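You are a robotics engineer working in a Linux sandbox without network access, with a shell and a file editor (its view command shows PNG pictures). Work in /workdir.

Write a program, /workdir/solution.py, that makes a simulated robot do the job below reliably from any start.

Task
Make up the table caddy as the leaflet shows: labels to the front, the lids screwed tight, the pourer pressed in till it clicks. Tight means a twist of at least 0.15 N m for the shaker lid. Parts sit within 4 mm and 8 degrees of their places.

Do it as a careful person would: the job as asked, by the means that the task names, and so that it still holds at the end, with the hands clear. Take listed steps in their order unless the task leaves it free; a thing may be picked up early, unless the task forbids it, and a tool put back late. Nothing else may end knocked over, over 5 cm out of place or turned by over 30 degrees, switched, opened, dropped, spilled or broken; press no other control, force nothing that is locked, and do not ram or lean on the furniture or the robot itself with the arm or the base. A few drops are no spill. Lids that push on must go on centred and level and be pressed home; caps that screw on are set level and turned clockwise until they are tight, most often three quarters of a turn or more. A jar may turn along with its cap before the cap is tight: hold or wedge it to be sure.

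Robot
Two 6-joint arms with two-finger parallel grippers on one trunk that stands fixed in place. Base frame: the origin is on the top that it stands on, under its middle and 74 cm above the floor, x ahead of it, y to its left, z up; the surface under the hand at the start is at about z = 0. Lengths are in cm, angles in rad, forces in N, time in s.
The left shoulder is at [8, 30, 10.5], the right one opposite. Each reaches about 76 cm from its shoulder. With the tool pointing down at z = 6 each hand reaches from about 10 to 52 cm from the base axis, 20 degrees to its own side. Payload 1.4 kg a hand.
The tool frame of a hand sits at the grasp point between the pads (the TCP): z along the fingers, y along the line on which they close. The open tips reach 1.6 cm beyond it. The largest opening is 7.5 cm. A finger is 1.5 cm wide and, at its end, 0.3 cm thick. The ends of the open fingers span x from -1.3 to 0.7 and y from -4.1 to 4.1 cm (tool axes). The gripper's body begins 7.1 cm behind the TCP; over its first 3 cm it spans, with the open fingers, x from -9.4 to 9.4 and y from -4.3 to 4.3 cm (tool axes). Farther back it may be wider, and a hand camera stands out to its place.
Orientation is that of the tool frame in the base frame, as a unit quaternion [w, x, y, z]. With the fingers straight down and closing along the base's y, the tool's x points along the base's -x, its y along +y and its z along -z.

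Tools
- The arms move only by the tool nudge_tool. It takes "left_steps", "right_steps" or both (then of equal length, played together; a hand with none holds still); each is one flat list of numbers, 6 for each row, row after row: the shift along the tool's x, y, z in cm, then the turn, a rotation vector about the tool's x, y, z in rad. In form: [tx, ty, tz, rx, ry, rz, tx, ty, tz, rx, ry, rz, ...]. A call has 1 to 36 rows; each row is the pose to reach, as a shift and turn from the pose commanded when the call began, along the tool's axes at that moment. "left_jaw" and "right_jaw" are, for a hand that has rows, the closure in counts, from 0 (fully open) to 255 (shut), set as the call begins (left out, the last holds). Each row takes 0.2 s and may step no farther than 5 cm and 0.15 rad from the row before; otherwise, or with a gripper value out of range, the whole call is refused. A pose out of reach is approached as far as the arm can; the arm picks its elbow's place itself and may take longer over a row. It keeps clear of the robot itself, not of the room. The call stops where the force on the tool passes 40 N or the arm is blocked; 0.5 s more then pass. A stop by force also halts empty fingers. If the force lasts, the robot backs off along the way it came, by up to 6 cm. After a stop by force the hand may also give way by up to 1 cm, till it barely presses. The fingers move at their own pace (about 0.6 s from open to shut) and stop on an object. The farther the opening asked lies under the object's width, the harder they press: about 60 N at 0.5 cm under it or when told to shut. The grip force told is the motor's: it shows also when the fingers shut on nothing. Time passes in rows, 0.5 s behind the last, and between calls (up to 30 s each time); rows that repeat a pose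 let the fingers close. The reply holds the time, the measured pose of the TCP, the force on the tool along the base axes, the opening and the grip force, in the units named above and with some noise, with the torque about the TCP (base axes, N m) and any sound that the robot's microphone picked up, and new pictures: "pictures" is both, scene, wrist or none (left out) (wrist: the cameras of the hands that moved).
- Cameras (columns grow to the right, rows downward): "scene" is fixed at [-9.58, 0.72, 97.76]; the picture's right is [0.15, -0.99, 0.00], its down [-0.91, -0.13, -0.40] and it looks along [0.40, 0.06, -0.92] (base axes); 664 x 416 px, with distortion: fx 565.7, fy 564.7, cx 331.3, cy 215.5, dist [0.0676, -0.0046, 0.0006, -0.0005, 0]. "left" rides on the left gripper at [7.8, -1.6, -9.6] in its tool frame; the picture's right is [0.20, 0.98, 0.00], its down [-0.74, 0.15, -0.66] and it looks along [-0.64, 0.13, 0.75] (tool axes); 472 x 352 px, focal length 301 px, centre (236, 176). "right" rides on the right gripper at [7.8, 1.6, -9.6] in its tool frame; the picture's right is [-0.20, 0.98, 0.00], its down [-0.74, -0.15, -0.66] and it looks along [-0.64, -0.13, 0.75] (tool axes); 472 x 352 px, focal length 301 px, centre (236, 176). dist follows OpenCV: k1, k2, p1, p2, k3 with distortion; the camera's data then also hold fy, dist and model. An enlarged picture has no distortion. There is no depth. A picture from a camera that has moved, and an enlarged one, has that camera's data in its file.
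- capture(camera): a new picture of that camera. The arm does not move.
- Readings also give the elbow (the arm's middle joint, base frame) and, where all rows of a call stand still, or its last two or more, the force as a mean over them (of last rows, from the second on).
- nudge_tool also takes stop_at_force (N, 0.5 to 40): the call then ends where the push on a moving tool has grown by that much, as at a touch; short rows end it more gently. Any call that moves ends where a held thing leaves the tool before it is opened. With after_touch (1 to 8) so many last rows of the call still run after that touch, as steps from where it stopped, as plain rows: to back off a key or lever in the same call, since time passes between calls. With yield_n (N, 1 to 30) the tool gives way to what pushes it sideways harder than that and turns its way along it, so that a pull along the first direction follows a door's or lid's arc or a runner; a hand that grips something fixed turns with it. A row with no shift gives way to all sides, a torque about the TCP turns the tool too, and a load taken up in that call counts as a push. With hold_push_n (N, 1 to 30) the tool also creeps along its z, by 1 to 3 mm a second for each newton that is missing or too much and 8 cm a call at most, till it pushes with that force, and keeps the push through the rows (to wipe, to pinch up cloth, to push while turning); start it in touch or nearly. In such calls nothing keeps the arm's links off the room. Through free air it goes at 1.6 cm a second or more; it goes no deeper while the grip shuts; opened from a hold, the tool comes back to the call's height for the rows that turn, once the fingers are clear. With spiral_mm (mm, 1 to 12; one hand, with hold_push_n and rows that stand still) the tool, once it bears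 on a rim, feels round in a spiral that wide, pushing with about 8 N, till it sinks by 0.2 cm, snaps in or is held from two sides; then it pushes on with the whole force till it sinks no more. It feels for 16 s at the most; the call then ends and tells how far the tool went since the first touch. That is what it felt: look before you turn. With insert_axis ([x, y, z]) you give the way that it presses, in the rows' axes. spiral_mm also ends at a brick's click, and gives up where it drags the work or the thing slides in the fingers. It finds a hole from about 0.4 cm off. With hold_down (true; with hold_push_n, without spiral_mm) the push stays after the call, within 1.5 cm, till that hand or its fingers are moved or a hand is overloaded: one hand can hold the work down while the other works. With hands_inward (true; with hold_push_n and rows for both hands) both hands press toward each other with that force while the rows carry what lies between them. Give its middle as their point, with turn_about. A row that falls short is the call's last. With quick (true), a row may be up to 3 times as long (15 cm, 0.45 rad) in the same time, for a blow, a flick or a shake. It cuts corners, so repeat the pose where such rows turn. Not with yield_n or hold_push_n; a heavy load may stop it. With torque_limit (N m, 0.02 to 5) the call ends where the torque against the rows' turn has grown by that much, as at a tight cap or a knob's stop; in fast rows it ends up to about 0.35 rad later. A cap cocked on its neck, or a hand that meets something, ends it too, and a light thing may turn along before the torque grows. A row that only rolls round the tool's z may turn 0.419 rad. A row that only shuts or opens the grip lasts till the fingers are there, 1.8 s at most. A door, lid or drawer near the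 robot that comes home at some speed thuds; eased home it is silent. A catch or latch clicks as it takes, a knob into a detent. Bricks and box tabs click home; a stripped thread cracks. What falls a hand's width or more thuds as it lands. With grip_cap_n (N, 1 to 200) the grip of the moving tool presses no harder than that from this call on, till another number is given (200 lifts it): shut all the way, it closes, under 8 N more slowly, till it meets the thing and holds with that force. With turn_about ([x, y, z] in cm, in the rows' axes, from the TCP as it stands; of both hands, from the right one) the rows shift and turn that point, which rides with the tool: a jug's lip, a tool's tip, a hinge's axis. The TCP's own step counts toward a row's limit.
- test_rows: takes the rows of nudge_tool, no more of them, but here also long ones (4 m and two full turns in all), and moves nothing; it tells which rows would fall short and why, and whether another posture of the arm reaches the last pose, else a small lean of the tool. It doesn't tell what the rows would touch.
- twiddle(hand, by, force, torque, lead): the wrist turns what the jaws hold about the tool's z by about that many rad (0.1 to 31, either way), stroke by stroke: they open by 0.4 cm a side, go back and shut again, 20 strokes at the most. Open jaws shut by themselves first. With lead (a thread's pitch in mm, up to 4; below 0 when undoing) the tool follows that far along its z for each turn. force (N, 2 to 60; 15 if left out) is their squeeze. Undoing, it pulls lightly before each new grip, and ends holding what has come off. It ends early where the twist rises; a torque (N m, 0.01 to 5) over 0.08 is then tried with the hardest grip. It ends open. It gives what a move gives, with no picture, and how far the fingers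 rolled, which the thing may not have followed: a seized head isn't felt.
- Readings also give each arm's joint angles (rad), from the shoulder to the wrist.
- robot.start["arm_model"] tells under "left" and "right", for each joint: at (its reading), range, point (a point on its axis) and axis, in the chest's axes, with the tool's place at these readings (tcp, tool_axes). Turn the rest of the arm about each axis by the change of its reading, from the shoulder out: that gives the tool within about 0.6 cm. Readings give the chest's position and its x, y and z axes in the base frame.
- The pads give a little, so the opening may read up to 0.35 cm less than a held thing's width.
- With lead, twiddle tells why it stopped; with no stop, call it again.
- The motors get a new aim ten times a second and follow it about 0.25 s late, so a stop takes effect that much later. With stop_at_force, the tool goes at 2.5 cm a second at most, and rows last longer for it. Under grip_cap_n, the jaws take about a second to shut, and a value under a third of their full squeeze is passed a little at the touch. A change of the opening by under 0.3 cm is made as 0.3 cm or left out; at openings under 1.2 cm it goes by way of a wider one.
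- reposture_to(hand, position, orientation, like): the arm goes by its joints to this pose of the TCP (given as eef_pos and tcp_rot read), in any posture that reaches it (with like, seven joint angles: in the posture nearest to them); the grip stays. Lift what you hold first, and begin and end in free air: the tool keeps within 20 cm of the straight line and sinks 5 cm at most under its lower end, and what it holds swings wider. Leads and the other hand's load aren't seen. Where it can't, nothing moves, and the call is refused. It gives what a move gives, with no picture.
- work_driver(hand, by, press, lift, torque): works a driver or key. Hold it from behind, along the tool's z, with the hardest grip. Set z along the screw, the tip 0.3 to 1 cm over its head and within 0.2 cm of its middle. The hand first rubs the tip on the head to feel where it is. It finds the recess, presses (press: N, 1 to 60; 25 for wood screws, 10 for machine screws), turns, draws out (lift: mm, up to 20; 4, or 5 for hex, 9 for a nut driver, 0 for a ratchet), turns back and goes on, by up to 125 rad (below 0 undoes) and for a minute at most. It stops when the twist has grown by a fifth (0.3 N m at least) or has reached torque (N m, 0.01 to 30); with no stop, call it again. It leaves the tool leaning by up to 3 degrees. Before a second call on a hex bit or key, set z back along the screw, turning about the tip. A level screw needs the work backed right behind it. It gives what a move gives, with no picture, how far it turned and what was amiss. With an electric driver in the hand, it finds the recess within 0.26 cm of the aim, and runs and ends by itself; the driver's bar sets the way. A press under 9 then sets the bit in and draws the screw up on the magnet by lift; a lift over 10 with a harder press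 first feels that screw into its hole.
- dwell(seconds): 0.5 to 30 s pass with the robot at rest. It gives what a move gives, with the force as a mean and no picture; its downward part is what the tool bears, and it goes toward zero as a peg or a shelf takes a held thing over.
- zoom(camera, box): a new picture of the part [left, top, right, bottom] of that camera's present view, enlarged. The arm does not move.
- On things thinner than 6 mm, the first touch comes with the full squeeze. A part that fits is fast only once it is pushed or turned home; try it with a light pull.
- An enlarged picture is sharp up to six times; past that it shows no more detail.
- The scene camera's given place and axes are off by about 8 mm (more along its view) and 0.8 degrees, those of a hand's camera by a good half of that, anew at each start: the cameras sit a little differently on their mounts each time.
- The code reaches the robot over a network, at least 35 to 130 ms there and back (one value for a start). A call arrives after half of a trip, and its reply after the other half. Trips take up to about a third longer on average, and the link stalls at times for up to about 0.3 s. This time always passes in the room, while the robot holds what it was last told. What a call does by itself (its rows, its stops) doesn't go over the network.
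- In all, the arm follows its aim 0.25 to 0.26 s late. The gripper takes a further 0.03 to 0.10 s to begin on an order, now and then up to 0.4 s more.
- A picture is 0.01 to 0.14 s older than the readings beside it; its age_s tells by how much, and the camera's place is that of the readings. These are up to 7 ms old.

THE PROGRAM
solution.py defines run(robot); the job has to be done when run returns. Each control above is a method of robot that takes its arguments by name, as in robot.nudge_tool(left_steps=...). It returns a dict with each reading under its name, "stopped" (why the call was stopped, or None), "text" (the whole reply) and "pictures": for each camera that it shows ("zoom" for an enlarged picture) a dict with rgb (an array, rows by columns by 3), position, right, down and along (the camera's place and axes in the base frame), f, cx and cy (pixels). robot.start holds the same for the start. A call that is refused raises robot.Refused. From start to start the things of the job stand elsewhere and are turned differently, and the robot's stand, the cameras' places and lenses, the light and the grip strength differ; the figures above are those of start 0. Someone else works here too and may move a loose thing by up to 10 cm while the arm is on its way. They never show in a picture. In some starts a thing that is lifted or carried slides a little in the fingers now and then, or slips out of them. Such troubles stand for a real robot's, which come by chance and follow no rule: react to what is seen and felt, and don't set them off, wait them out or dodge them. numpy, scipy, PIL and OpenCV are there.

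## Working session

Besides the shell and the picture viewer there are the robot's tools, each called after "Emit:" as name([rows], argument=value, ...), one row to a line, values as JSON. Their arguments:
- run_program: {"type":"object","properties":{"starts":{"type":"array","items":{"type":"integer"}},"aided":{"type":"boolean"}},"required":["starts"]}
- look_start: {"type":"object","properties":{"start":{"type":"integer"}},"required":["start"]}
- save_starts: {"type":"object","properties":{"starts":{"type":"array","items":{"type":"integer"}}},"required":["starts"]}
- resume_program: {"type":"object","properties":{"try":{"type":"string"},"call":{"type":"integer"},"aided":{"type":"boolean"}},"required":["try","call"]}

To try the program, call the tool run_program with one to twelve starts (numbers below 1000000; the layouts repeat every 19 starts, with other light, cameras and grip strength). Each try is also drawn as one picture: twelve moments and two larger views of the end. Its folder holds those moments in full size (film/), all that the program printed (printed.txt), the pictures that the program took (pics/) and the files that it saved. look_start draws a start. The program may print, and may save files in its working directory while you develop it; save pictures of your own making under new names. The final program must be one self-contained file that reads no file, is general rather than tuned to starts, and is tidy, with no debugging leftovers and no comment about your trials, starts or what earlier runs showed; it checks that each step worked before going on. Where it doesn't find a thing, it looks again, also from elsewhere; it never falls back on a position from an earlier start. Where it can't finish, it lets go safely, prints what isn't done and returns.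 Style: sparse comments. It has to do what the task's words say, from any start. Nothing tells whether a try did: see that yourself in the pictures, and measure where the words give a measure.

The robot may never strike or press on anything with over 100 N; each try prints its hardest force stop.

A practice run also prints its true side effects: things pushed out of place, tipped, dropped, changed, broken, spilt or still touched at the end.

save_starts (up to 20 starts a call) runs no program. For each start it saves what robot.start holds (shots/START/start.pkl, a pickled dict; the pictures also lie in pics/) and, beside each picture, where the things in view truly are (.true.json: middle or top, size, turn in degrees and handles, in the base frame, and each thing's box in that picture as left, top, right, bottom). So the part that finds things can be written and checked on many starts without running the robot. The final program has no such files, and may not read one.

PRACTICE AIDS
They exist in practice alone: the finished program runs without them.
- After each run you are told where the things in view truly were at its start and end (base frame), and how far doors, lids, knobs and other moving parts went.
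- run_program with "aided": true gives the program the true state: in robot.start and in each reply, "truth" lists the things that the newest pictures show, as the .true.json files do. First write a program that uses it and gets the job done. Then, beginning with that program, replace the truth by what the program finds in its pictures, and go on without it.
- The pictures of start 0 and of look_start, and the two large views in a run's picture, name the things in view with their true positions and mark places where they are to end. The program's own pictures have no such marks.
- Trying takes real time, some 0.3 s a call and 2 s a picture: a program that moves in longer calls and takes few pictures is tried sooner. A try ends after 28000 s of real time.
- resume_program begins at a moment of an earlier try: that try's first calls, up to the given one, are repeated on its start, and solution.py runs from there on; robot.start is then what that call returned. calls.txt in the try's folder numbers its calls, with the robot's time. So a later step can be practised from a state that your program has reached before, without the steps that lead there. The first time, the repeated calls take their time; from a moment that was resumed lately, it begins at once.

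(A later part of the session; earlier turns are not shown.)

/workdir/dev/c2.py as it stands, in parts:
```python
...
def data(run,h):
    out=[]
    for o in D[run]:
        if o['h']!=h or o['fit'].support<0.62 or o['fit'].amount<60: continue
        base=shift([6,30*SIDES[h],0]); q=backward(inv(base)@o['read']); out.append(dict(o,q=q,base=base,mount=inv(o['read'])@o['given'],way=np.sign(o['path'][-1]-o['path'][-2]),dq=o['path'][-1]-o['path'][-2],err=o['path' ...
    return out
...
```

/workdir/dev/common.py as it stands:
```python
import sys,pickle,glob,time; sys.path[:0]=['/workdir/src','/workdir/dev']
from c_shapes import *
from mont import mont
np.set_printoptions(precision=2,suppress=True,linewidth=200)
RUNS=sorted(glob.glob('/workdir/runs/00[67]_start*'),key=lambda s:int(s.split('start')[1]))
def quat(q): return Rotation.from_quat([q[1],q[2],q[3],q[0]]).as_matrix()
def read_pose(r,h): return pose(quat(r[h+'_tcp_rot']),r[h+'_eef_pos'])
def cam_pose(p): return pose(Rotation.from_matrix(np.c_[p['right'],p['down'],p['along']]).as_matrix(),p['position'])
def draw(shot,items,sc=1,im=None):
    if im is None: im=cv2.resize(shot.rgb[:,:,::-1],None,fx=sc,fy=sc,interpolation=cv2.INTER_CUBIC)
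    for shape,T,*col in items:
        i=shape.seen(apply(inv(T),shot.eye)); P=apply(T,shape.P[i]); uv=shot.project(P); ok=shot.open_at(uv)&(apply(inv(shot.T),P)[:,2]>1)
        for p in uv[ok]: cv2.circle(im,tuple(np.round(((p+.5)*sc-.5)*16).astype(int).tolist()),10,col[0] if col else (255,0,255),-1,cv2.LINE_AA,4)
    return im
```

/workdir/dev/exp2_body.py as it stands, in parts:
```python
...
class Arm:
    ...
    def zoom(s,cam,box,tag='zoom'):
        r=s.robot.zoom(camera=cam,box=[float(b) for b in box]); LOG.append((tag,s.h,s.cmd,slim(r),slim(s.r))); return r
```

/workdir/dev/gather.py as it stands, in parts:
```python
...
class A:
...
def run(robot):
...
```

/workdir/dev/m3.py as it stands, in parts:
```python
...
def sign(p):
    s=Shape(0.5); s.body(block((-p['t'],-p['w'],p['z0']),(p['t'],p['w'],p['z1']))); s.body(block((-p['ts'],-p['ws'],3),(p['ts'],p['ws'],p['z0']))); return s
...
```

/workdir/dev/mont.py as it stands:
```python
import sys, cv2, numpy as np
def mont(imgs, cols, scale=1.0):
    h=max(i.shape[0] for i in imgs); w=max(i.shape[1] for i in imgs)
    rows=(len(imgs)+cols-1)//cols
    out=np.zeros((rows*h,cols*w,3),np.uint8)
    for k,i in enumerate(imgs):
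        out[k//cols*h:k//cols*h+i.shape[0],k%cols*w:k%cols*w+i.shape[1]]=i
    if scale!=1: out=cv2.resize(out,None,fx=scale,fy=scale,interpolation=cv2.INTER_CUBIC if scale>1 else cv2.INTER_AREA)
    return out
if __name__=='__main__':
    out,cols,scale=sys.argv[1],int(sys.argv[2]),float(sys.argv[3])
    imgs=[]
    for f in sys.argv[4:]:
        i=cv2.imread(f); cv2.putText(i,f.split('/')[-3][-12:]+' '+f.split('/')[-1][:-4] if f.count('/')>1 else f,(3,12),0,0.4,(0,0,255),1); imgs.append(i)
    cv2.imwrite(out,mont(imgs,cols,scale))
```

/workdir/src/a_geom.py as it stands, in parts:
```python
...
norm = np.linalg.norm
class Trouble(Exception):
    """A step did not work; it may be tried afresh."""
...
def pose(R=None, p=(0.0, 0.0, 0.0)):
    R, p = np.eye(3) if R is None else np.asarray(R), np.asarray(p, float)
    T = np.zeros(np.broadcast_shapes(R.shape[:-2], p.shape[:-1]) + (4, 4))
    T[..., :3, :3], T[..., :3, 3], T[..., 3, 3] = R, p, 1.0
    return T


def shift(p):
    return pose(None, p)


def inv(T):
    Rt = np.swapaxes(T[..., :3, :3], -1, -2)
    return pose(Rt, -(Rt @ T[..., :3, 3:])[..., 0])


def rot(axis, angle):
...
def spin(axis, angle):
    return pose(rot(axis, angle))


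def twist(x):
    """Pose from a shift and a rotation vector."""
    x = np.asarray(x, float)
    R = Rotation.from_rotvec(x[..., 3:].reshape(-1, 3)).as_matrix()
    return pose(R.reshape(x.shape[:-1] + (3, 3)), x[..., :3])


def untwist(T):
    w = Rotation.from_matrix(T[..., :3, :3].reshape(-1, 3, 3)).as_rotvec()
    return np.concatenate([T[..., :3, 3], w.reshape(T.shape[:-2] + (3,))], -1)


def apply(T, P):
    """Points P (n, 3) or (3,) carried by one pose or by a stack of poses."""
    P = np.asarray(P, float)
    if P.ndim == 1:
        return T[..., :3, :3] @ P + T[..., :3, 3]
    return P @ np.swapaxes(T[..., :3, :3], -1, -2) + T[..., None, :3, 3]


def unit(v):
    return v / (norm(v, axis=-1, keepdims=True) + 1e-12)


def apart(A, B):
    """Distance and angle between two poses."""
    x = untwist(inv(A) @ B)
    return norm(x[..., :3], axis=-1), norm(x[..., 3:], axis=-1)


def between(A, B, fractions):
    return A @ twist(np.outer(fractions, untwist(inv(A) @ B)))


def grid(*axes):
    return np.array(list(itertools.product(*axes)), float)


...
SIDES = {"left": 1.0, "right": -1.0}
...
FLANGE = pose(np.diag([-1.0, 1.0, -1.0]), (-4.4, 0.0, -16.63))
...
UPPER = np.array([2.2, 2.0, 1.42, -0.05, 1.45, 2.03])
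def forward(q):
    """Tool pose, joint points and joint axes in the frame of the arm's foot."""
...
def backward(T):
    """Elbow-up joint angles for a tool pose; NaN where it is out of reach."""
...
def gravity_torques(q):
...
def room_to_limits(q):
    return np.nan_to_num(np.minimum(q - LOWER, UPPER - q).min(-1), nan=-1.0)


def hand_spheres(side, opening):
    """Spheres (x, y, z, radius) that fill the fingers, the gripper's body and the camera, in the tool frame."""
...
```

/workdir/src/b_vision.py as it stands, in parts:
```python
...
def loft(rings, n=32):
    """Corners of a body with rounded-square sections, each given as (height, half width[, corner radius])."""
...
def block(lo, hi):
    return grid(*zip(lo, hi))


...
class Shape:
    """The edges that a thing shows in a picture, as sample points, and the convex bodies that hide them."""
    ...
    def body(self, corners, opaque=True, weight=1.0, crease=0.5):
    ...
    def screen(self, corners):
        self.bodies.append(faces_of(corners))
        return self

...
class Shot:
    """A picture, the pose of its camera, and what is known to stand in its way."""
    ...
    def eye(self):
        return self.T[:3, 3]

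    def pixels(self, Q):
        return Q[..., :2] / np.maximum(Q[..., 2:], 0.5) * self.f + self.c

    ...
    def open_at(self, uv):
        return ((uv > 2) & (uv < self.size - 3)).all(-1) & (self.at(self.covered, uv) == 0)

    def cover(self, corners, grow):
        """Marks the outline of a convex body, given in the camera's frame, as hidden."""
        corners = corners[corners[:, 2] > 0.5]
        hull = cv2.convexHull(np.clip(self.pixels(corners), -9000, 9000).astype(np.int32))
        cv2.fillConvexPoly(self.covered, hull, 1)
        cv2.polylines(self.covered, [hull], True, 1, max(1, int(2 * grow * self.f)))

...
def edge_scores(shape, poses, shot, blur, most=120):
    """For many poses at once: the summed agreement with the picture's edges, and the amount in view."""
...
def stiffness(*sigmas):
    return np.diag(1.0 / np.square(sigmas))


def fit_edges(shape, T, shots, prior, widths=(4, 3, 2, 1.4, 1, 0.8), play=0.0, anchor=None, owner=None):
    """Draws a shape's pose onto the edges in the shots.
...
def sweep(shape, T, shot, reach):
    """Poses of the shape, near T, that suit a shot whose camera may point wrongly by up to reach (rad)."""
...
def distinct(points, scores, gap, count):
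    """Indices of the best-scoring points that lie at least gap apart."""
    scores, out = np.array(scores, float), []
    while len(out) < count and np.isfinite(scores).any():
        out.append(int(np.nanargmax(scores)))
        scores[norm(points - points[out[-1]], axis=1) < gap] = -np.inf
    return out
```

View /workdir/v/a.png

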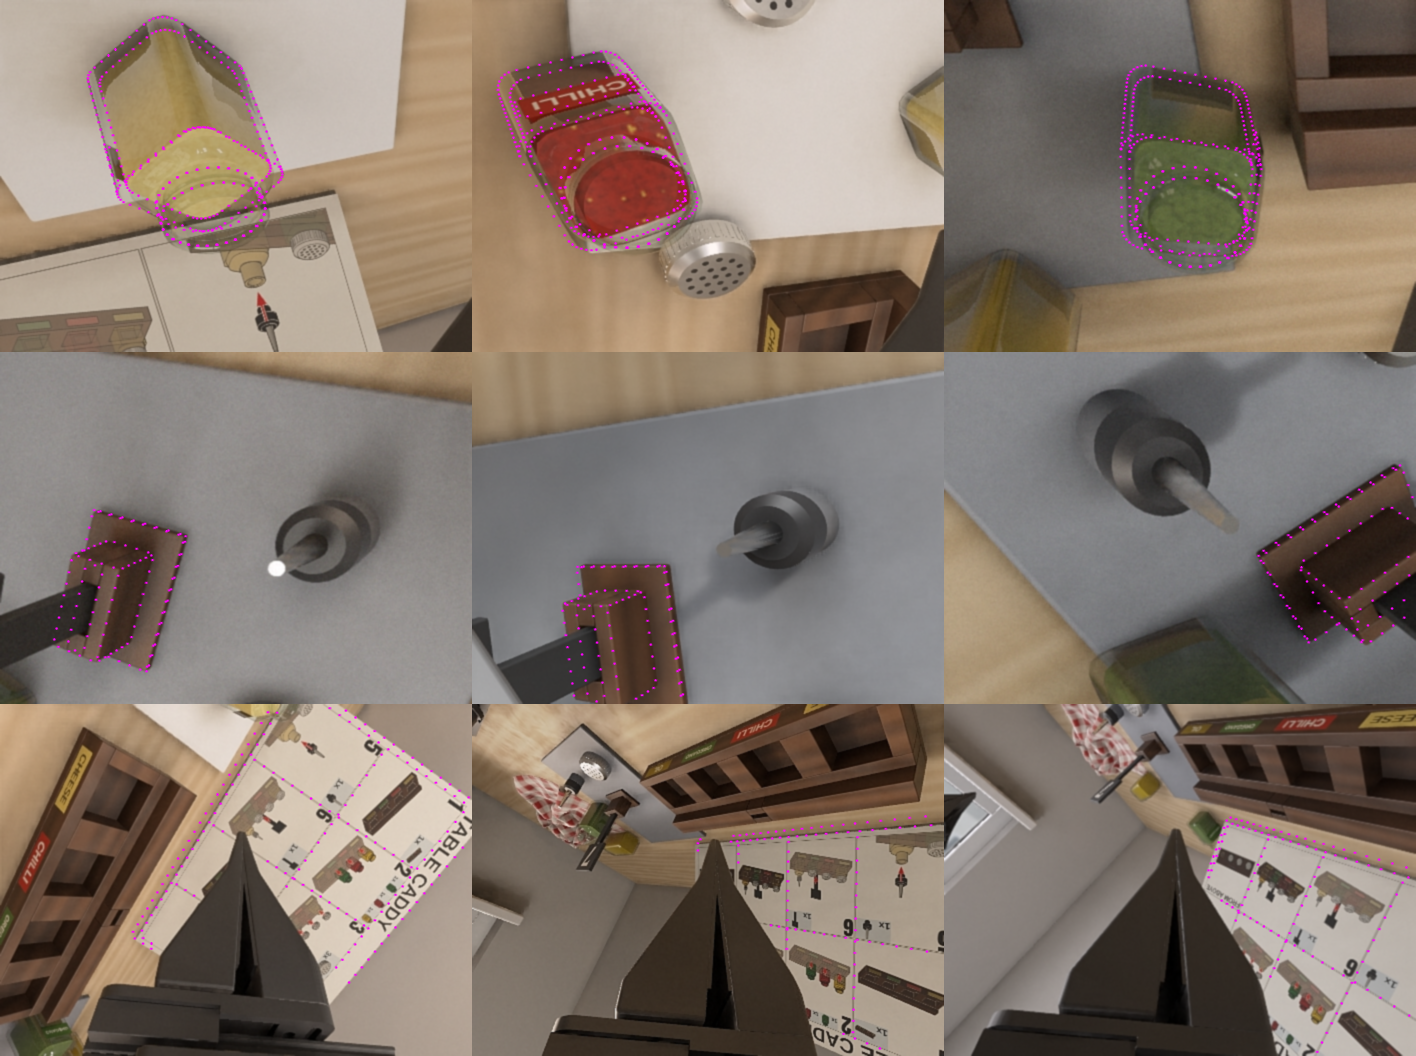

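```bash
cd /workdir
cat > src/c_shapes.py <<'EOF'
from b_vision import *  # BUILD


# ---------------------------------------------------------------- the things

POCKETS = {"cheese": 11.7, "chilli": 3.9, "oregano": -3.9, "oil": -11.7}
POCKET_X, POCKET_HALF, CADDY_FLOOR, CADDY_TOP = -1.39, 2.47, 0.75, 3.05
SLOT = np.array([3.76, 0.0, 4.55])
BOARD_TOP = 0.8


@dataclass(eq=False)
class Solid:
    """A box whose upright edges may be rounded."""
    T: np.ndarray
    half: np.ndarray
    corner: float = 0.0

    def distance(self, P):
        d = np.abs(P) - self.half
        side = d[..., :2] + self.corner
        side = norm(np.maximum(side, 0), axis=-1) + np.minimum(side.max(-1), 0) - self.corner
        return np.hypot(np.maximum(side, 0), np.maximum(d[..., 2], 0)) + np.minimum(np.maximum(side, d[..., 2]), 0)


def slab(lo, hi, corner=0.0, T=np.eye(4)):
    return Solid(T @ shift(np.add(lo, hi) / 2), np.subtract(hi, lo) / 2, corner)


def post(half, z0, z1, corner=None):
    return slab((-half, -half, z0), (half, half, z1), half if corner is None else corner)


@dataclass(eq=False)
class Kind:
    """How a thing looks and what room it takes. Its frame lies in its underside, with the front toward -x."""
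    shape: Shape
    solids: list
    height: float = 0.0
    round: bool = False

    def __post_init__(self):
        self.middle = np.array([0.0, 0.0, self.height / 2])
        self.corners = np.concatenate([apply(s.T, loft([(z, s.half[0], s.corner) for z in (-s.half[2], s.half[2])], 16)
                                             if s.corner else block(-s.half, s.half)) for s in self.solids])
        self.radius = norm(self.corners - self.middle, axis=1).max()


def rectangle(x, y, z, dx, dy):
    return [(x - dx, y - dy, z), (x + dx, y - dy, z), (x + dx, y + dy, z), (x - dx, y + dy, z)]


def caddy_kind():
    shape, half, ridge = Shape(0.7), POCKET_HALF, SLOT[2]
    section = [(-5, 0), (-4.96, 3.08), (2.39, 3.03), (2.48, ridge), (5.04, ridge - 0.02), (5, 0)]
    for x, z in section:
        shape.line([(x, -15.48, z), (x, 15.48, z)], closed=False)
    for y in (-15.48, 15.48):
        shape.line([(x, y, z) for x, z in section])
    for y in POCKETS.values():
        for level in (CADDY_TOP, CADDY_FLOOR):
            shape.line([(x, dy, z - 0.03 * (x - POCKET_X)) for x, dy, z in rectangle(POCKET_X, y, level, half, half)])
        shape.line([(-5.02, y + dy, z) for z, dy, _ in rectangle(1.85, 0, 0, 0.83, 2.62)], facing=(-1, 0, 0),
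                   weight=0.5)
    shape.line(rectangle(*SLOT, 0.35, 1.1))
    walls = [-15.4] + sorted(y + s * (half + 0.03) for y in POCKETS.values() for s in (-1, 1)) + [15.4]
    for a, b in zip(walls[::2], walls[1::2]):
        shape.screen(block((-4.9, a, 0), (4.9, b, 2.95)))
    for x0, x1, top in ((-4.9, 4.9, 0.65), (-4.9, POCKET_X - half, 3.05), (POCKET_X + half, 4.9, 2.95), (2.5, 5, 4.5)):
        shape.screen(block((x0, -15.4, 0), (x1, 15.4, top)))
    return Kind(shape, [slab((-5, -15.5, 0), (5, 15.5, CADDY_TOP)), slab((2.4, -15.5, 0), (5, 15.5, ridge))], ridge)


def jar_kind(level, shoulder, neck, foot, lip, height, label):
    shape = Shape(0.4).body(loft([(0.25, 2.05, 0.82), (level, 2.05, 0.82)]))
    shape.body(loft([(0.0, 2.3, 0.82), (shoulder, 2.3, 0.82)]), opaque=False, weight=0.5)
    shape.body(loft([(foot, neck), (lip, neck)]), opaque=False, weight=0.5, crease=np.pi)
    shape.line(loft([(lip, neck)]), weight=0.4)
    kind = Kind(shape, [post(2.3, 0, shoulder, 0.8), post(2.2, shoulder, foot), post(neck + 0.1, foot, height)], height)
    kind.level, kind.label = level, label
    return kind


def pourer_kind():
    shape = Shape(0.2).body(loft([(1.2, 1.25), (2.41, 1.25), (2.72, 0.9)]))
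    shape.body(loft([(2.72, 0.42), (6.24, 0.23)], 16)).body(loft([(0, 0.8), (1.2, 0.9)]), weight=0.5)
    return Kind(shape, [post(0.9, 0, 1.2), post(1.25, 1.2, 2.7), post(0.45, 2.7, 6.4)], 6.4, True)


def boxes_kind(step, *boxes):
    shape = Shape(step)
    for x, y, z0, z1 in boxes:
        shape.body(block((-x, -y, z0), (x, y, z1)))
    return Kind(shape, [slab((-x, -y, z0), (x, y, z1)) for x, y, z0, z1 in boxes], boxes[-1][-1])


def leaflet_kind():
    shape, sheet = Shape(1.5), shift((-9.15, 0, 0)) @ spin(1, np.pi / 6)
    shape.line(apply(sheet, [(0, y, z) for z, y, _ in rectangle(15, 0, 0, 14.8, 21)]))
    for z in (13.7, 26.7):
        shape.line(apply(sheet, [(0, -20.2, z), (0, 20.2, z)]), closed=False)
    for y in np.arange(-2, 3) * 10.1:
        shape.line(apply(sheet, [(0, y, 1), (0, y, 26.7)]), closed=False)
    return Kind(shape, [slab((-0.3, -21, 0), (5, 21, 30.3), T=sheet), slab((0, -21, 0), (9.7, 21, 15))], 26.5)


CADDY, POURER, LEAFLET = caddy_kind(), pourer_kind(), leaflet_kind()
SHAKER = jar_kind(5.41, 5.75, 1.8, 6.3, 7.55, 8.2, 3.8)
CRUET = jar_kind(7.9, 8.45, 1.15, 10.0, 12.25, 12.6, 4.7)
LID = Kind(Shape(0.3).body(loft([(0, 2.2), (1.44, 2.2), (1.8, 1.8)])), [post(2.2, 0, 1.8)], 1.8, True)
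SIGN = boxes_kind(0.4, (0.24, 0.97, 0, 8.9), (0.24, 2.78, 8.9, 14.15))
REST = boxes_kind(0.5, (2, 3, 0, 0.3), (1.0, 2.0, 0.3, 3.45))
BOARD = boxes_kind(1.0, (12.95, 8.97, 0, BOARD_TOP))


def finger_corners(opening):
    """Corners of convex pieces that enclose the fingers and the palm, in the tool frame."""
    profile = [(1.62, -0.8, 0.3), (-1.5, -3.6, 0.8), (-4.0, -6.3, 1.75), (-6.0, -10.2, 2.7), (-7.2, -10.2, 2.7)]
    pieces = [block((-10, -opening / 2 - 2.7, -9), (0.9, opening / 2 + 2.7, -6.5))]
    for s, pair in itertools.product((-1, 1), zip(profile, profile[1:])):
        pieces.append(np.array([(x, s * (opening / 2 + y), z) for z, back, thick in pair
                                for x in (back, 0.75) for y in (0, thick)]))
    return pieces
EOF
cat > src/d_room.py <<'EOF'
from c_shapes import *  # BUILD


# ---------------------------------------------------------------- the room

@dataclass(eq=False)
class Thing:
    name: str
    kind: Kind
    T: np.ndarray
    faced: bool = False  # whether it is known which side its label is on

    @property
    def middle(self):
        return apply(self.T, self.kind.middle)

    def solids(self):
        return [Solid(self.T @ s.T, s.half, s.corner) for s in self.kind.solids]

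    def spheres(self):
        """Small spheres over its surface, in its own frame."""
        out = []
        for s in self.kind.solids:
            r = min(0.5, s.half.min())
            P = grid(*(np.linspace(r - h, h - r, int(1.3 * (h - r) + 1.99)) for h in s.half))
            d = s.distance(P)
            P[:, :2] -= unit(P[:, :2]) * np.maximum(d + r, 0)[:, None]
            out.append(np.c_[apply(s.T, P), np.full(len(P), r)][d > -r - 0.1])
        return np.concatenate(out)


class Room:
    """What is known to stand on the table."""

    def __init__(self):
        self.things, self.unknown = [], []
        self.fixtures = [slab((-40, -13, 0), (9, 13, 100))]
        self.fixtures += [slab((-4, y - 6, 0), (12, y + 6, 12)) for y in (-30, 30)]

    def __getitem__(self, name):
        return next((thing for thing in self.things if thing.name == name), None)

    def add(self, thing):
        self.things.append(thing)
        return thing

    def solids(self, skip=()):
        return self.fixtures + self.unknown + [s for thing in self.things if thing not in skip for s in thing.solids()]

    def floor(self, p):
        """Height of the board or table under a point."""
        boards = [thing for thing in self.things if thing.kind is BOARD]
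        return BOARD_TOP * any((np.abs(apply(inv(b.T), p)[:2]) < BOARD.solids[0].half[:2]).all() for b in boards)


def clearance(P, radii, solids, most=4.0):
    """For each set of spheres P (sets, spheres, 3), the gap to the table and the solids, up to most."""
    gap = np.minimum((P[..., 2] - radii).min(1), most)
    lo, hi = (P - radii[:, None]).min(1), (P + radii[:, None]).max(1)
    for s in solids:
        span, centre = np.abs(s.T[:3, :3]) @ s.half, s.T[:3, 3]
        near = np.flatnonzero(np.maximum(lo - centre - span, centre - span - hi).max(1) < np.maximum(gap, -0.5))
        if len(near):
            gap[near] = np.minimum(gap[near], (s.distance((P[near] - centre) @ s.T[:3, :3]) - radii).min(1))
    return gap
EOF
cat > src/e_arm.py <<'EOF'
from d_room import *  # BUILD
from scipy.sparse.csgraph import dijkstra


# ---------------------------------------------------------------- the arms

# What sets an arm apart from its readings: foot, joint zeros, sag per N m, backlash, the camera's seat.
ERROR_MEAN = np.r_[np.zeros(9), 0, 7.5e-4, 7e-4, 0.0044, 0.0124, 0.016, -0.002, -1e-4, 0, -1e-4, -2e-4, -6e-4, np.zeros(6)]
ERROR_SPREAD = np.r_[[0.06] * 3, 0.007, 0.006, 0.007, 0.028, 0.025, 0.048, 1e-5, 3e-4, 6e-4, 0.002, 0.004, 0.008,
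                     [5e-4] * 6, 0.25, 0.32, 0.6, 0.006, 0.004, 0.004]
HOME = backward(pose(FLANGE[:3, :3], (33.7, 0, 12)))
FULL_OPENING = 7.5


def picture_pose(picture):
    axes = np.c_[picture["right"], picture["down"], picture["along"]]
    return pose(Rotation.from_matrix(axes).as_matrix(), picture["position"])


class Arm:
    """One arm. Joint angles are those that its motors read; poses are where the tool truly is."""

    def __init__(self, robot, side, room):
        self.robot, self.side, self.sign, self.room = robot, side, SIDES[side], room
        self.foot, self.errors = shift((6.0, 30.0 * self.sign, 0.0)), ERROR_MEAN.copy()
        self.way, self.held, self.grip, self.other = np.zeros(6), None, None, None
        self.margin, self.random = 2.5, np.random.default_rng(0)
        self.note(robot.start)
        self.aim = self.read
        self.seat = inv(self.read) @ picture_pose(robot.start["pictures"][side])

    def note(self, reply):
        self.reply, self.opening = reply, reply[self.side + "_opening"]
        turn = Rotation.from_quat(np.roll(reply[self.side + "_tcp_rot"], -1))
        self.read = pose(turn.as_matrix(), reply[self.side + "_eef_pos"])
        self.q = backward(inv(self.foot) @ self.read)
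        if self.held:
            self.held.T = self.tool() @ self.grip

    def base(self, errors):
        return self.foot @ shift(errors[..., :3] + forward(HOME)[0][:3, 3] - forward(HOME + errors[..., 3:9])[0][..., :3, 3])

    def true_joints(self, q, way, errors):
        return q + errors[..., 3:9] + errors[..., 9:15] * gravity_torques(q) + errors[..., 15:21] * way

    def tool(self, q=None, way=0.0, errors=None):
        q, way = (self.q, self.way) if q is None else (q, way)
        errors = self.errors if errors is None else errors
        return self.base(errors) @ forward(self.true_joints(q, way, errors))[0]

    def mount(self, errors=None):
        return self.seat @ twist((self.errors if errors is None else errors)[..., 21:])

    def solve(self, T, way=0.0):
        true = q = backward(inv(self.base(self.errors)) @ T)
        for _ in range(2):
            q = q + true - self.true_joints(q, way, self.errors)
        return q

    def leeway(self, q):
        return np.minimum(room_to_limits(q), room_to_limits(q + self.errors[3:9]) + 0.01)

    # ------------------------------------------------------------ room to move

    def spheres(self, Q, opening, load=None):
        T, joints, axes = forward(Q + self.errors[3:9] + self.errors[9:15] * gravity_torques(Q))
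        hand = hand_spheres(self.sign, opening)
        hand = hand if load is None else np.r_[hand, load]
        elbow, wrist, centre = joints[:, 2], joints[:, 3], joints[:, 4]
        links = [elbow + (wrist - elbow) * t for t in (0.25, 0.5, 0.75, 1.0)]
        links += [centre + axes[:, 4] * d for d in (0.0, 3.5, 6.5)] + [(wrist + centre) / 2 + axes[:, 4] * 5]
        P = np.concatenate([apply(T, hand[:, :3]), np.stack(links, 1)], 1)
        return apply(self.base(self.errors), P), np.r_[hand[:, 3], [4.2] * 4, [3.5] * 4]

    def load(self):
        if not self.held:
            return None
        spheres = self.held.spheres()
        return np.c_[apply(self.grip, spheres[:, :3]), spheres[:, 3]]

    def outline(self):
        P, radii = self.spheres(self.q[None], self.opening, self.load())
        return [slab(part.min(0) - 3, part.max(0) + 3) for part in (P[0, :-8], P[0, -8:])]

    def obstacles(self, skip=()):
        return self.room.solids((self.held, *skip)) + self.other.outline()

    def gaps(self, Q, opening=None, skip=(), load=None):
        opening, solids = self.opening if opening is None else opening, self.obstacles(skip)
        parts = np.array_split(Q, len(Q) // 1000 + 1)
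        return np.concatenate([clearance(*self.spheres(part, opening, load), solids) for part in parts])

    def trace(self, a, b, step, turn):
        """Joint angles on the straight way from a to b, close enough for the given tool steps."""
        T = self.tool(np.linspace(a, b, 9))
        far, turned = apart(T[:-1], T[1:])
        return np.linspace(a, b, int(8 * max(far.max() / step, turned.max() / turn)) + 2)

    def route(self, goal):
        """Corners of a free way to the goal. A load is kept low and level."""
        ends, load, solids = np.array([self.q, goal]), self.load(), self.obstacles()
        tools, slack = self.tool(ends), np.minimum(self.gaps(ends, load=load) - 0.15, self.margin)
        ups = (tools @ self.grip)[:, :3, 2] if self.held else None

        def free(Q):
            T = self.tool(Q)
            need = [s + 0.25 * np.maximum(norm(T[:, :3, 3] - end[:3, 3], axis=1) - 1, 0) for s, end in zip(slack, tools)]
            ok = clearance(*self.spheres(Q, self.opening, load), solids) >= np.minimum(np.min(need, 0), self.margin)
            return ok & ((T @ self.grip)[:, 2, 2] > ups[:, 2].min() - 0.25) if self.held else ok

        if free(self.trace(self.q, goal, 1.2, 0.1)).all():
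            return [goal]
        for spread in (0.5, 1.0, 2.0):
            t, noise = self.random.random((1500, 1)), self.random.normal(size=(1500, 6))
            Q = self.q + t * (goal - self.q) + noise * spread * (0.3, 0.25, 0.2, 0.3, 0.2, 0.4)
            Q[:, 3] = np.minimum(Q[:, 3], UPPER[3] - 0.06)
            Q = Q[self.leeway(Q) > 0][:700]
            Q = np.r_[ends, Q[free(Q)][:160]]
            T = self.tool(Q)
            cost = norm(T[:, None, :3, 3] - T[:, :3, 3], axis=2) + 8 * norm(Q[:, None] - Q, axis=2) + 4
            if self.held:
                cost *= 1 + np.maximum(T[:, None, 2, 3], T[:, 2, 3]) / 12
            checked = set()
            while len(checked) < 250:
                length, before = dijkstra(cost, indices=1, return_predecessors=True)
                if np.isinf(length[0]):
                    break
                way = [0]
                while way[-1] != 1:
                    way.append(before[way[-1]])
                for i, j in zip(way, way[1:]):
                    if (i, j) not in checked:
                        checked.add((i, j))
                        if not free(self.trace(Q[i], Q[j], 1.2, 0.1)).all():
                            cost[i, j] = cost[j, i] = np.inf
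                            break
                else:
                    return list(Q[way[1:]])
        return None

    # ------------------------------------------------------------ moving

    def send(self, steps, jaw=None, **options):
        """Plays rows of poses relative to the present aim."""
        rows = {self.side + "_steps": untwist(np.array(steps)).ravel().tolist()}
        if jaw is not None:
            rows[self.side + "_jaw"] = int(np.clip(round(255 * (1 - jaw / FULL_OPENING)), 0, 255))
        before = self.q
        self.note(self.robot.nudge_tool(**rows, **options))
        self.way = np.clip(self.way + (self.q - before) / 0.004, -1, 1)
        drifts = self.reply["stopped"] or "hold_push_n" in options or "yield_n" in options
        self.aim = self.read if drifts else self.aim @ steps[-1]
        return self.reply["stopped"]

    def play(self, Q, **options):
        """Runs through joint angles, a row each; tells why it stopped early, if it did."""
        aims = self.foot @ forward(np.asarray(Q))[0]
        for part in np.array_split(aims, (len(aims) + 35) // 36):
            if self.send(inv(self.aim) @ part, **options):
                return self.reply["stopped"]
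        return None

    def aimed(self):
        return backward(inv(self.foot) @ self.aim)

    def travel(self, goal):
        corners = self.route(goal)
        if corners is None:
            raise Trouble(f"no free way for the {self.side} arm")
        step, turn = (2.0, 0.09) if self.held else (3.5, 0.13)
        corners = [self.aimed()] + corners
        Q = np.concatenate([self.trace(a, b, step, turn)[1:] for a, b in zip(corners, corners[1:])])
        Q = np.r_[[corners[0]] * 2, Q, [goal] * 2]
        stopped = self.play((Q[:-2] + Q[1:-1] + Q[2:]) / 3)
        self.way = np.where(np.abs(goal - corners[-2]) > 0.01, np.sign(goal - corners[-2]), self.way)
        if stopped:
            raise Trouble(f"the {self.side} arm was stopped on its way: {stopped}")

    def line(self, A, B, step=1.0, turn=0.08):
        far, turned = apart(A, B)
        t = np.linspace(0, 1, int(max(far / step, turned / turn)) + 2)[1:]
        T = between(A, B, t)
        T[:, :3, 3] = A[:3, 3] + np.outer(t, B[:3, 3] - A[:3, 3])
        return self.solve(T)

    def glide(self, T, step=1.0, **options):
        """Moves the tool straight to a pose."""
        Q = self.line(self.tool(self.aimed()), T, step)
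        if not (room_to_limits(Q) > -0.04).all():
            raise Trouble(f"out of the {self.side} arm's reach")
        return self.play(np.r_[Q, Q[-1:]], **options)

    def jaws(self, opening, **options):
        self.send([np.eye(4)] * 4, opening, **options)

    # ------------------------------------------------------------ seeing

    def look(self, around=None):
        """A picture from the hand camera, enlarged round the given points."""
        picture = None
        if around is not None:
            size = np.array(self.robot.start["pictures"][self.side]["rgb"].shape[1::-1])
            f = self.robot.start["pictures"][self.side]["f"]
            Q = apply(inv(self.tool() @ self.mount()), around)
            uv = np.clip(Q[:, :2] / np.maximum(Q[:, 2:], 1) * f + size / 2, 0, size)
            half = size * np.clip(((uv.max(0) - uv.min(0) + 24) / size).max(), 0.2, 1) / 2
            centre = np.clip((uv.max(0) + uv.min(0)) / 2, half, size - half)
            if half[0] < 0.45 * size[0]:
                box = np.r_[np.ceil(centre - half), np.floor(centre + half)].tolist()
                picture = self.robot.zoom(camera=self.side, box=box)["pictures"]["zoom"]
        plain = self.robot.capture(camera=self.side)["pictures"][self.side] if picture is None else picture
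        return plain
EOF
python - <<'EOF'
import sys; sys.path.insert(0,'dev')
from common import *
L=pickle.load(open('runs/007_start3/log.pkl','rb'))
for i,e in enumerate(L):
    if i and e['tag'].startswith('zoom') and i<25:
        a,b=L[i-1]['pic'],e['pic']; print(a['position'],b['position'],a['along'],b['along'],a['right'],b['right'],b['f'],b['cx'],b['cy'],b['rgb'].shape)
print(L[0]['pictures']['left']['f'],L[0].keys())
EOF
```

```text
[33.41 28.2  29.97] [33.41 28.2  29.96] [ 0.28  0.56 -0.78] [ 0.28  0.56 -0.78] [-0.77 -0.36 -0.53] [-0.77 -0.36 -0.53] 613.7 -9.3 212.7 (352, 472, 3)
[22.04 10.78 21.53] [22.05 10.78 21.53] [ 0.81  0.48 -0.32] [ 0.81  0.49 -0.32] [-0.58  0.72 -0.38] [-0.58  0.72 -0.38] 632.4 -24.0 306.2 (352, 472, 3)
[19.23  7.79 11.83] [19.23  7.79 11.83] [ 0.55  0.83 -0.08] [ 0.55  0.83 -0.08] [-0.83  0.56  0.  ] [-0.83  0.56  0.  ] 949.2 -158.4 483.5 (352, 472, 3)
[25.46 40.99 28.78] [25.46 40.99 28.79] [ 0.48 -0.55 -0.68] [ 0.48 -0.55 -0.68] [ 0.77 -0.11  0.63] [ 0.77 -0.11  0.63] 708.5 535.5 414.4 (352, 472, 3)
300.9 dict_keys(['stopped', 'time_s', 'left_eef_pos', 'left_tcp_rot', 'left_force', 'left_wrist_torque', 'left_opening', 'left_grip_force', 'left_joint angles', 'left_elbow', 'right_eef_pos', 'right_tcp_rot', 'right_force', 'right_wrist_torque', 'right_opening', 'right_grip_force', 'right_joint angles', 'right_elbow', 'chest position', 'chest axes', 'truth', 'arm_model', 'pictures', 'things'])
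```

```bash
cd /workdir && python - <<'EOF'
s=open('src/e_arm.py').read()
s=s[:s.index("    # ------------------------------------------------------------ seeing")]
s+='''    # ------------------------------------------------------------ seeing

    def blinds(self):
        """Convex pieces of the hand, in its camera's frame."""
        return [apply(inv(self.mount()), piece) for piece in finger_corners(self.opening)]

    def look(self, around=None):
        """A picture from the hand camera, enlarged round the given points."""
        half, centre = self.lens.size / 2, None
        if around is not None:
            uv = np.clip(self.lens.pixels(apply(inv(self.tool() @ self.mount()), around)), 0, self.lens.size)
            half = half * np.clip(((uv.max(0) - uv.min(0) + 24) / self.lens.size).max(), 0.2, 1)
            centre = np.clip((uv.max(0) + uv.min(0)) / 2, half, self.lens.size - half)
        if half[0] < 0.45 * self.lens.size[0]:
            box = np.r_[np.ceil(centre - half), np.floor(centre + half)].tolist()
            picture = self.robot.zoom(camera=self.side, box=box)["pictures"]["zoom"]
        else:
            picture = self.robot.capture(camera=self.side)["pictures"][self.side]
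        shot = Shot(picture, None)
        shot.arm, shot.way = self, self.way
        shot.q = backward(inv(self.foot) @ picture_pose(picture) @ inv(self.seat))
        shot.T = self.tool(shot.q, shot.way) @ self.mount()
        for piece in self.blinds():
            shot.cover(piece, 0.008 * self.margin ** 2)
        return shot

    def stances(self):
        """Many postures from which the camera looks down on the table."""
        Q = self.random.uniform((-1.7, -0.9, -1.0, -1.9, -1.25, -1.9), (1.7, 1.3, 1.1, -0.12, 1.25, 1.9), (160000, 6))
        T = self.foot @ forward(Q)[0]
        x, y, z = T[:, :3, 3].T
        keep = (z > 6) & (z < 38) & (x > 10) & (x < 56) & (y * self.sign > -20) & (T[:, 2, 2] < -0.35)
        return Q[keep & ((T @ self.seat)[:, 2, 2] < -0.25)]

    def sights(self, points):
        """For each stance: the camera's place, and which of the points are in its picture."""
        if self.cameras[0] is not self.errors:
            self.cameras = self.errors, self.tool(self.postures) @ self.mount()
        self.lens.covered[:] = 0
        for piece in self.blinds():
            self.lens.cover(piece, 0.04)
        self.lens.covered[:8], self.lens.covered[:, :8], self.lens.covered[:, -8:] = 1, 1, 1
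        Q = apply(inv(self.cameras[1]), points)
        return self.cameras[1][:, :3, 3], self.lens.open_at(self.lens.pixels(Q)) & (Q[..., 2] > 4)

    def take_stance(self, merit, bonus=None):
        """Goes to the free stance of most merit; bonus(i) may add to that of the best few."""
        merit = merit - 0.04 * norm(self.postures - self.q, axis=1)
        best = np.argsort(-merit)[:1500]
        best = best[self.gaps(self.postures[best], load=self.load()) > self.margin + 0.5]
        if self.held:
            best = best[(self.tool(self.postures[best]) @ self.grip)[:, 2, 2] > min(0.7, self.held.T[2, 2] - 0.2)]
        best = best[:40]
        if bonus:
            best = best[np.argsort([-merit[i] - bonus(i) for i in best])]
        for i in best[:4]:
            if self.route(self.postures[i]):
                self.travel(self.postures[i])
                return i
        raise Trouble(f"the {self.side} arm finds no place to look from")
'''
s=s.replace('''        self.seat = inv(self.read) @ picture_pose(robot.start["pictures"][side])
''','''        self.lens = Shot(robot.start["pictures"][side], None)
        self.seat = inv(self.read) @ picture_pose(robot.start["pictures"][side])
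        self.postures, self.cameras = self.stances(), (None, None)
''')
open('src/e_arm.py','w').write(s)
EOF
cat > src/f_calib.py <<'EOF'
from e_arm import *  # BUILD


# ---------------------------------------------------------------- calibration on the caddy

def screen_off(shot, things):
    shot.screens = [(thing, thing.T, faces) for thing in things for faces in thing.kind.shape.bodies]
    return shot


def find_caddy(shot):
    places = grid(np.arange(24, 46, 0.6), np.arange(-22, 27, 0.6), (-0.08, 0, 0.08))
    poses = pose(rot(2, places[:, 2]), places * (1, 1, 0))
    score = sum(edge_scores(CADDY.shape, part, shot, 4, 200)[0] for part in (poses, shift((0, 0, 2)) @ poses))
    fits = [lock_on_caddy(shot, poses[i], 0.06) for i in distinct(places, score, 2.5, 5)]
    return max(fits, key=lambda fit: fit.score * fit.support)


def lock_on_caddy(shot, T, reach):
    starts = sweep(CADDY.shape, T, shot, reach) if reach else [T]
    fits = [fit_edges(CADDY.shape, start, [shot], stiffness(2, 2, 2, 0.1, 0.1, 0.1)) for start in starts]
    return max(fits, key=lambda fit: fit.score * fit.support)


class Calibration:
    """Finds the caddy's place and both arms' errors from how the caddy appears in their pictures."""

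    def __init__(self, arms, caddy):
        self.arms, self.caddy, self.sightings = arms, caddy, {arm: [] for arm in arms}
        self.place = np.r_[caddy.T[:2, 3], 0.0]

    def add(self, shot, fit):
        if fit.amount < 60 or fit.support < 0.6:
            return False
        doubt = np.linalg.inv(fit.info + 1e-3 * np.eye(6)) + np.linalg.inv(stiffness(0.03, 0.03, 0.03, 1e-3, 4e-3, 1e-3))
        self.sightings[shot.arm].append((shot.q, shot.way, inv(shot.T) @ fit.T, np.linalg.cholesky(np.linalg.inv(doubt)).T))
        return True

    def misses(self, arm, X):
        q, way, seen, weight = (np.array(part) for part in zip(*self.sightings[arm]))
        caddy, errors = pose(rot(2, X[:, 2]), X[:, :3] * (1, 1, 0))[:, None], X[:, None, 3:]
        return (weight @ untwist(inv(caddy) @ arm.tool(q, way, errors) @ arm.mount(errors) @ seen)[..., None])[..., 0]

    def update(self):
        n = len(ERROR_MEAN)
        mean, hold = np.r_[self.place, ERROR_MEAN, ERROR_MEAN], 1 / np.r_[5, 5, 0.05, ERROR_SPREAD, ERROR_SPREAD] ** 2
        x = np.concatenate([self.place] + [arm.errors for arm in self.arms])
        for scale in (100, 30, 10, 5, 5):
            H, g = np.diag(hold), hold * (x - mean)
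            for k, arm in enumerate(self.arms):
                if self.sightings[arm]:
                    own = np.r_[0:3, 3 + n * k:3 + n * (k + 1)]
                    r = self.misses(arm, x[own] + 1e-5 * np.eye(n + 4, n + 3, -1))
                    r = (r / np.sqrt(1 + (r[0] ** 2).sum(1, keepdims=True) / scale ** 2)).reshape(n + 4, -1)
                    J = (r[1:] - r[0]) / 1e-5
                    H[np.ix_(own, own)] += J @ J.T
                    g[own] += J @ r[0]
            x = x - np.linalg.solve(H, g)
        self.place, self.caddy.T = x[:3], pose(rot(2, x[2]), (x[0], x[1], 0))
        for arm, errors in zip(self.arms, x[3:].reshape(2, n)):
            arm.errors = errors

    def good(self, arm):
        if not self.sightings[arm]:
            return 0
        return int((norm(self.misses(arm, np.r_[self.place, arm.errors][None])[0], axis=1) < 6).sum())
EOF
cat > dev/c8.py <<'EOF'
from data import *
from f_calib import *
from multiprocessing import Pool
cv2.setNumThreads(1)
Arm.stances=lambda s:None
def one(run):
    L=pickle.load(open(run+'/log.pkl','rb')); R=type('R',(),{'start':L[0]})(); arms=[Arm(R,h,None) for h in SIDES]; th,S=load(run,('cal',)); c=[t['centre'] for t in th if t['name']=='table caddy'][0]
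    cal=None; txt=''; t0=time.time()
    for s in S:
        e=L[s.i]; a=arms[s.h=='right']; s.true=s.T; s.arm=a; s.way=np.sign(e['path'][-1]-e['path'][-2]); s.q=backward(inv(a.foot)@cam_pose(e['pic'])@inv(a.seat)); s.T=a.tool(s.q,s.way)@a.mount()
        if cal is None:
            f=find_caddy(s); txt+='first %.0f/%.2f %s '%(f.amount,f.support,(s.true@inv(s.T)@f.T)[:2,3]-c[:2])
            if f.support<.6: continue
            cal=Calibration(arms,Thing('caddy',CADDY,f.T))
        else: f=lock_on_caddy(s,cal.caddy.T,0.16 if cal.good(a)<3 else 0.05)
        if cal.add(s,f): cal.update()
    err={a.side:np.array([untwist(inv(s.true@inv(s.mount))@a.tool(s.q,s.way)) for s in S if s.arm is a]) for a in arms}
    print(run[-7:],txt,'caddy',cal.place-[c[0],c[1],0],[cal.good(a) for a in arms],[np.abs(e[:,:3]).max(0) for e in err.values()],'%.1fs'%(time.time()-t0),flush=True)
with Pool(2) as p: p.map(one,RUNS)
EOF
export OMP_NUM_THREADS=1 OPENBLAS_NUM_THREADS=1; python dev/c8.py
```

```text
_start0 first 406/0.86 [-0.05  0.05]  caddy [-0.21  0.04  0.  ] [11, 11] [array([0.2 , 0.22, 0.08]), array([0.37, 0.28, 0.26])] 5.0s
_start3 first 434/0.89 [-0.01 -0.13]  caddy [-0.24 -0.04 -0.  ] [11, 11] [array([0.21, 0.21, 0.22]), array([0.22, 0.17, 0.24])] 5.3s
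_start1 first 390/0.81 [-0.03 -0.12]  caddy [-0.27 -0.03  0.  ] [11, 11] [array([0.23, 0.25, 0.16]), array([0.31, 0.36, 0.23])] 4.8s
_start5 first 475/0.82 [-0.02 -0.16]  caddy [-0.19  0.05  0.  ] [11, 11] [array([0.17, 0.2 , 0.06]), array([0.24, 0.3 , 0.15])] 4.8s
_start6 first 330/0.87 [ 0.14 -0.07]  caddy [-0.23 -0.07  0.  ] [11, 11] [array([0.26, 0.28, 0.15]), array([0.43, 0.27, 0.2 ])] 4.2s
_start9 first 386/0.79 [-0.   -0.09]  caddy [-0.27 -0.08  0.  ] [11, 11] [array([0.26, 0.24, 0.21]), array([0.29, 0.29, 0.3 ])] 4.2s
_start7 first 336/0.83 [-0.    0.03]  caddy [-0.31 -0.01  0.  ] [11, 10] [array([0.28, 0.31, 0.23]), array([0.22, 0.28, 0.31])] 4.2s
start10 first 329/0.85 [0.02 0.01]  caddy [-0.21 -0.07  0.  ] [11, 10] [array([0.22, 0.27, 0.16]), array([0.35, 0.32, 0.2 ])] 4.4s
start11 first 383/0.86 [-0.05 -0.04]  caddy [-0.26 -0.05 -0.  ] [11, 11] [array([0.25, 0.24, 0.22]), array([0.21, 0.29, 0.16])] 4.2s
start13 first 346/0.83 [ 0.03 -0.05]  caddy [-0.12 -0.02 -0.  ] [10, 11] [array([0.18, 0.22, 0.1 ]), array([0.16, 0.18, 0.07])] 4.3s
start12 first 460/0.87 [ 0.   -0.12]  caddy [-0.15 -0.08  0.  ] [11, 11] [array([0.18, 0.21, 0.13]), array([0.34, 0.25, 0.15])] 4.3s
start15 first 411/0.76 [-0.1   0.01]  caddy [-0.15  0.    0.  ] [11, 11] [array([0.13, 0.15, 0.09]), array([0.3 , 0.29, 0.27])] 4.3s
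start17 first 435/0.84 [0.12 0.04]  caddy [-0.17 -0.02  0.  ] [11, 11] [array([0.19, 0.2 , 0.08]), array([0.29, 0.18, 0.18])] 4.3s
start18 first 445/0.85 [ 0.02 -0.01]  caddy [-0.28 -0.06  0.  ] [10, 11] [array([0.26, 0.25, 0.16]), array([0.32, 0.41, 0.24])] 4.4s
```

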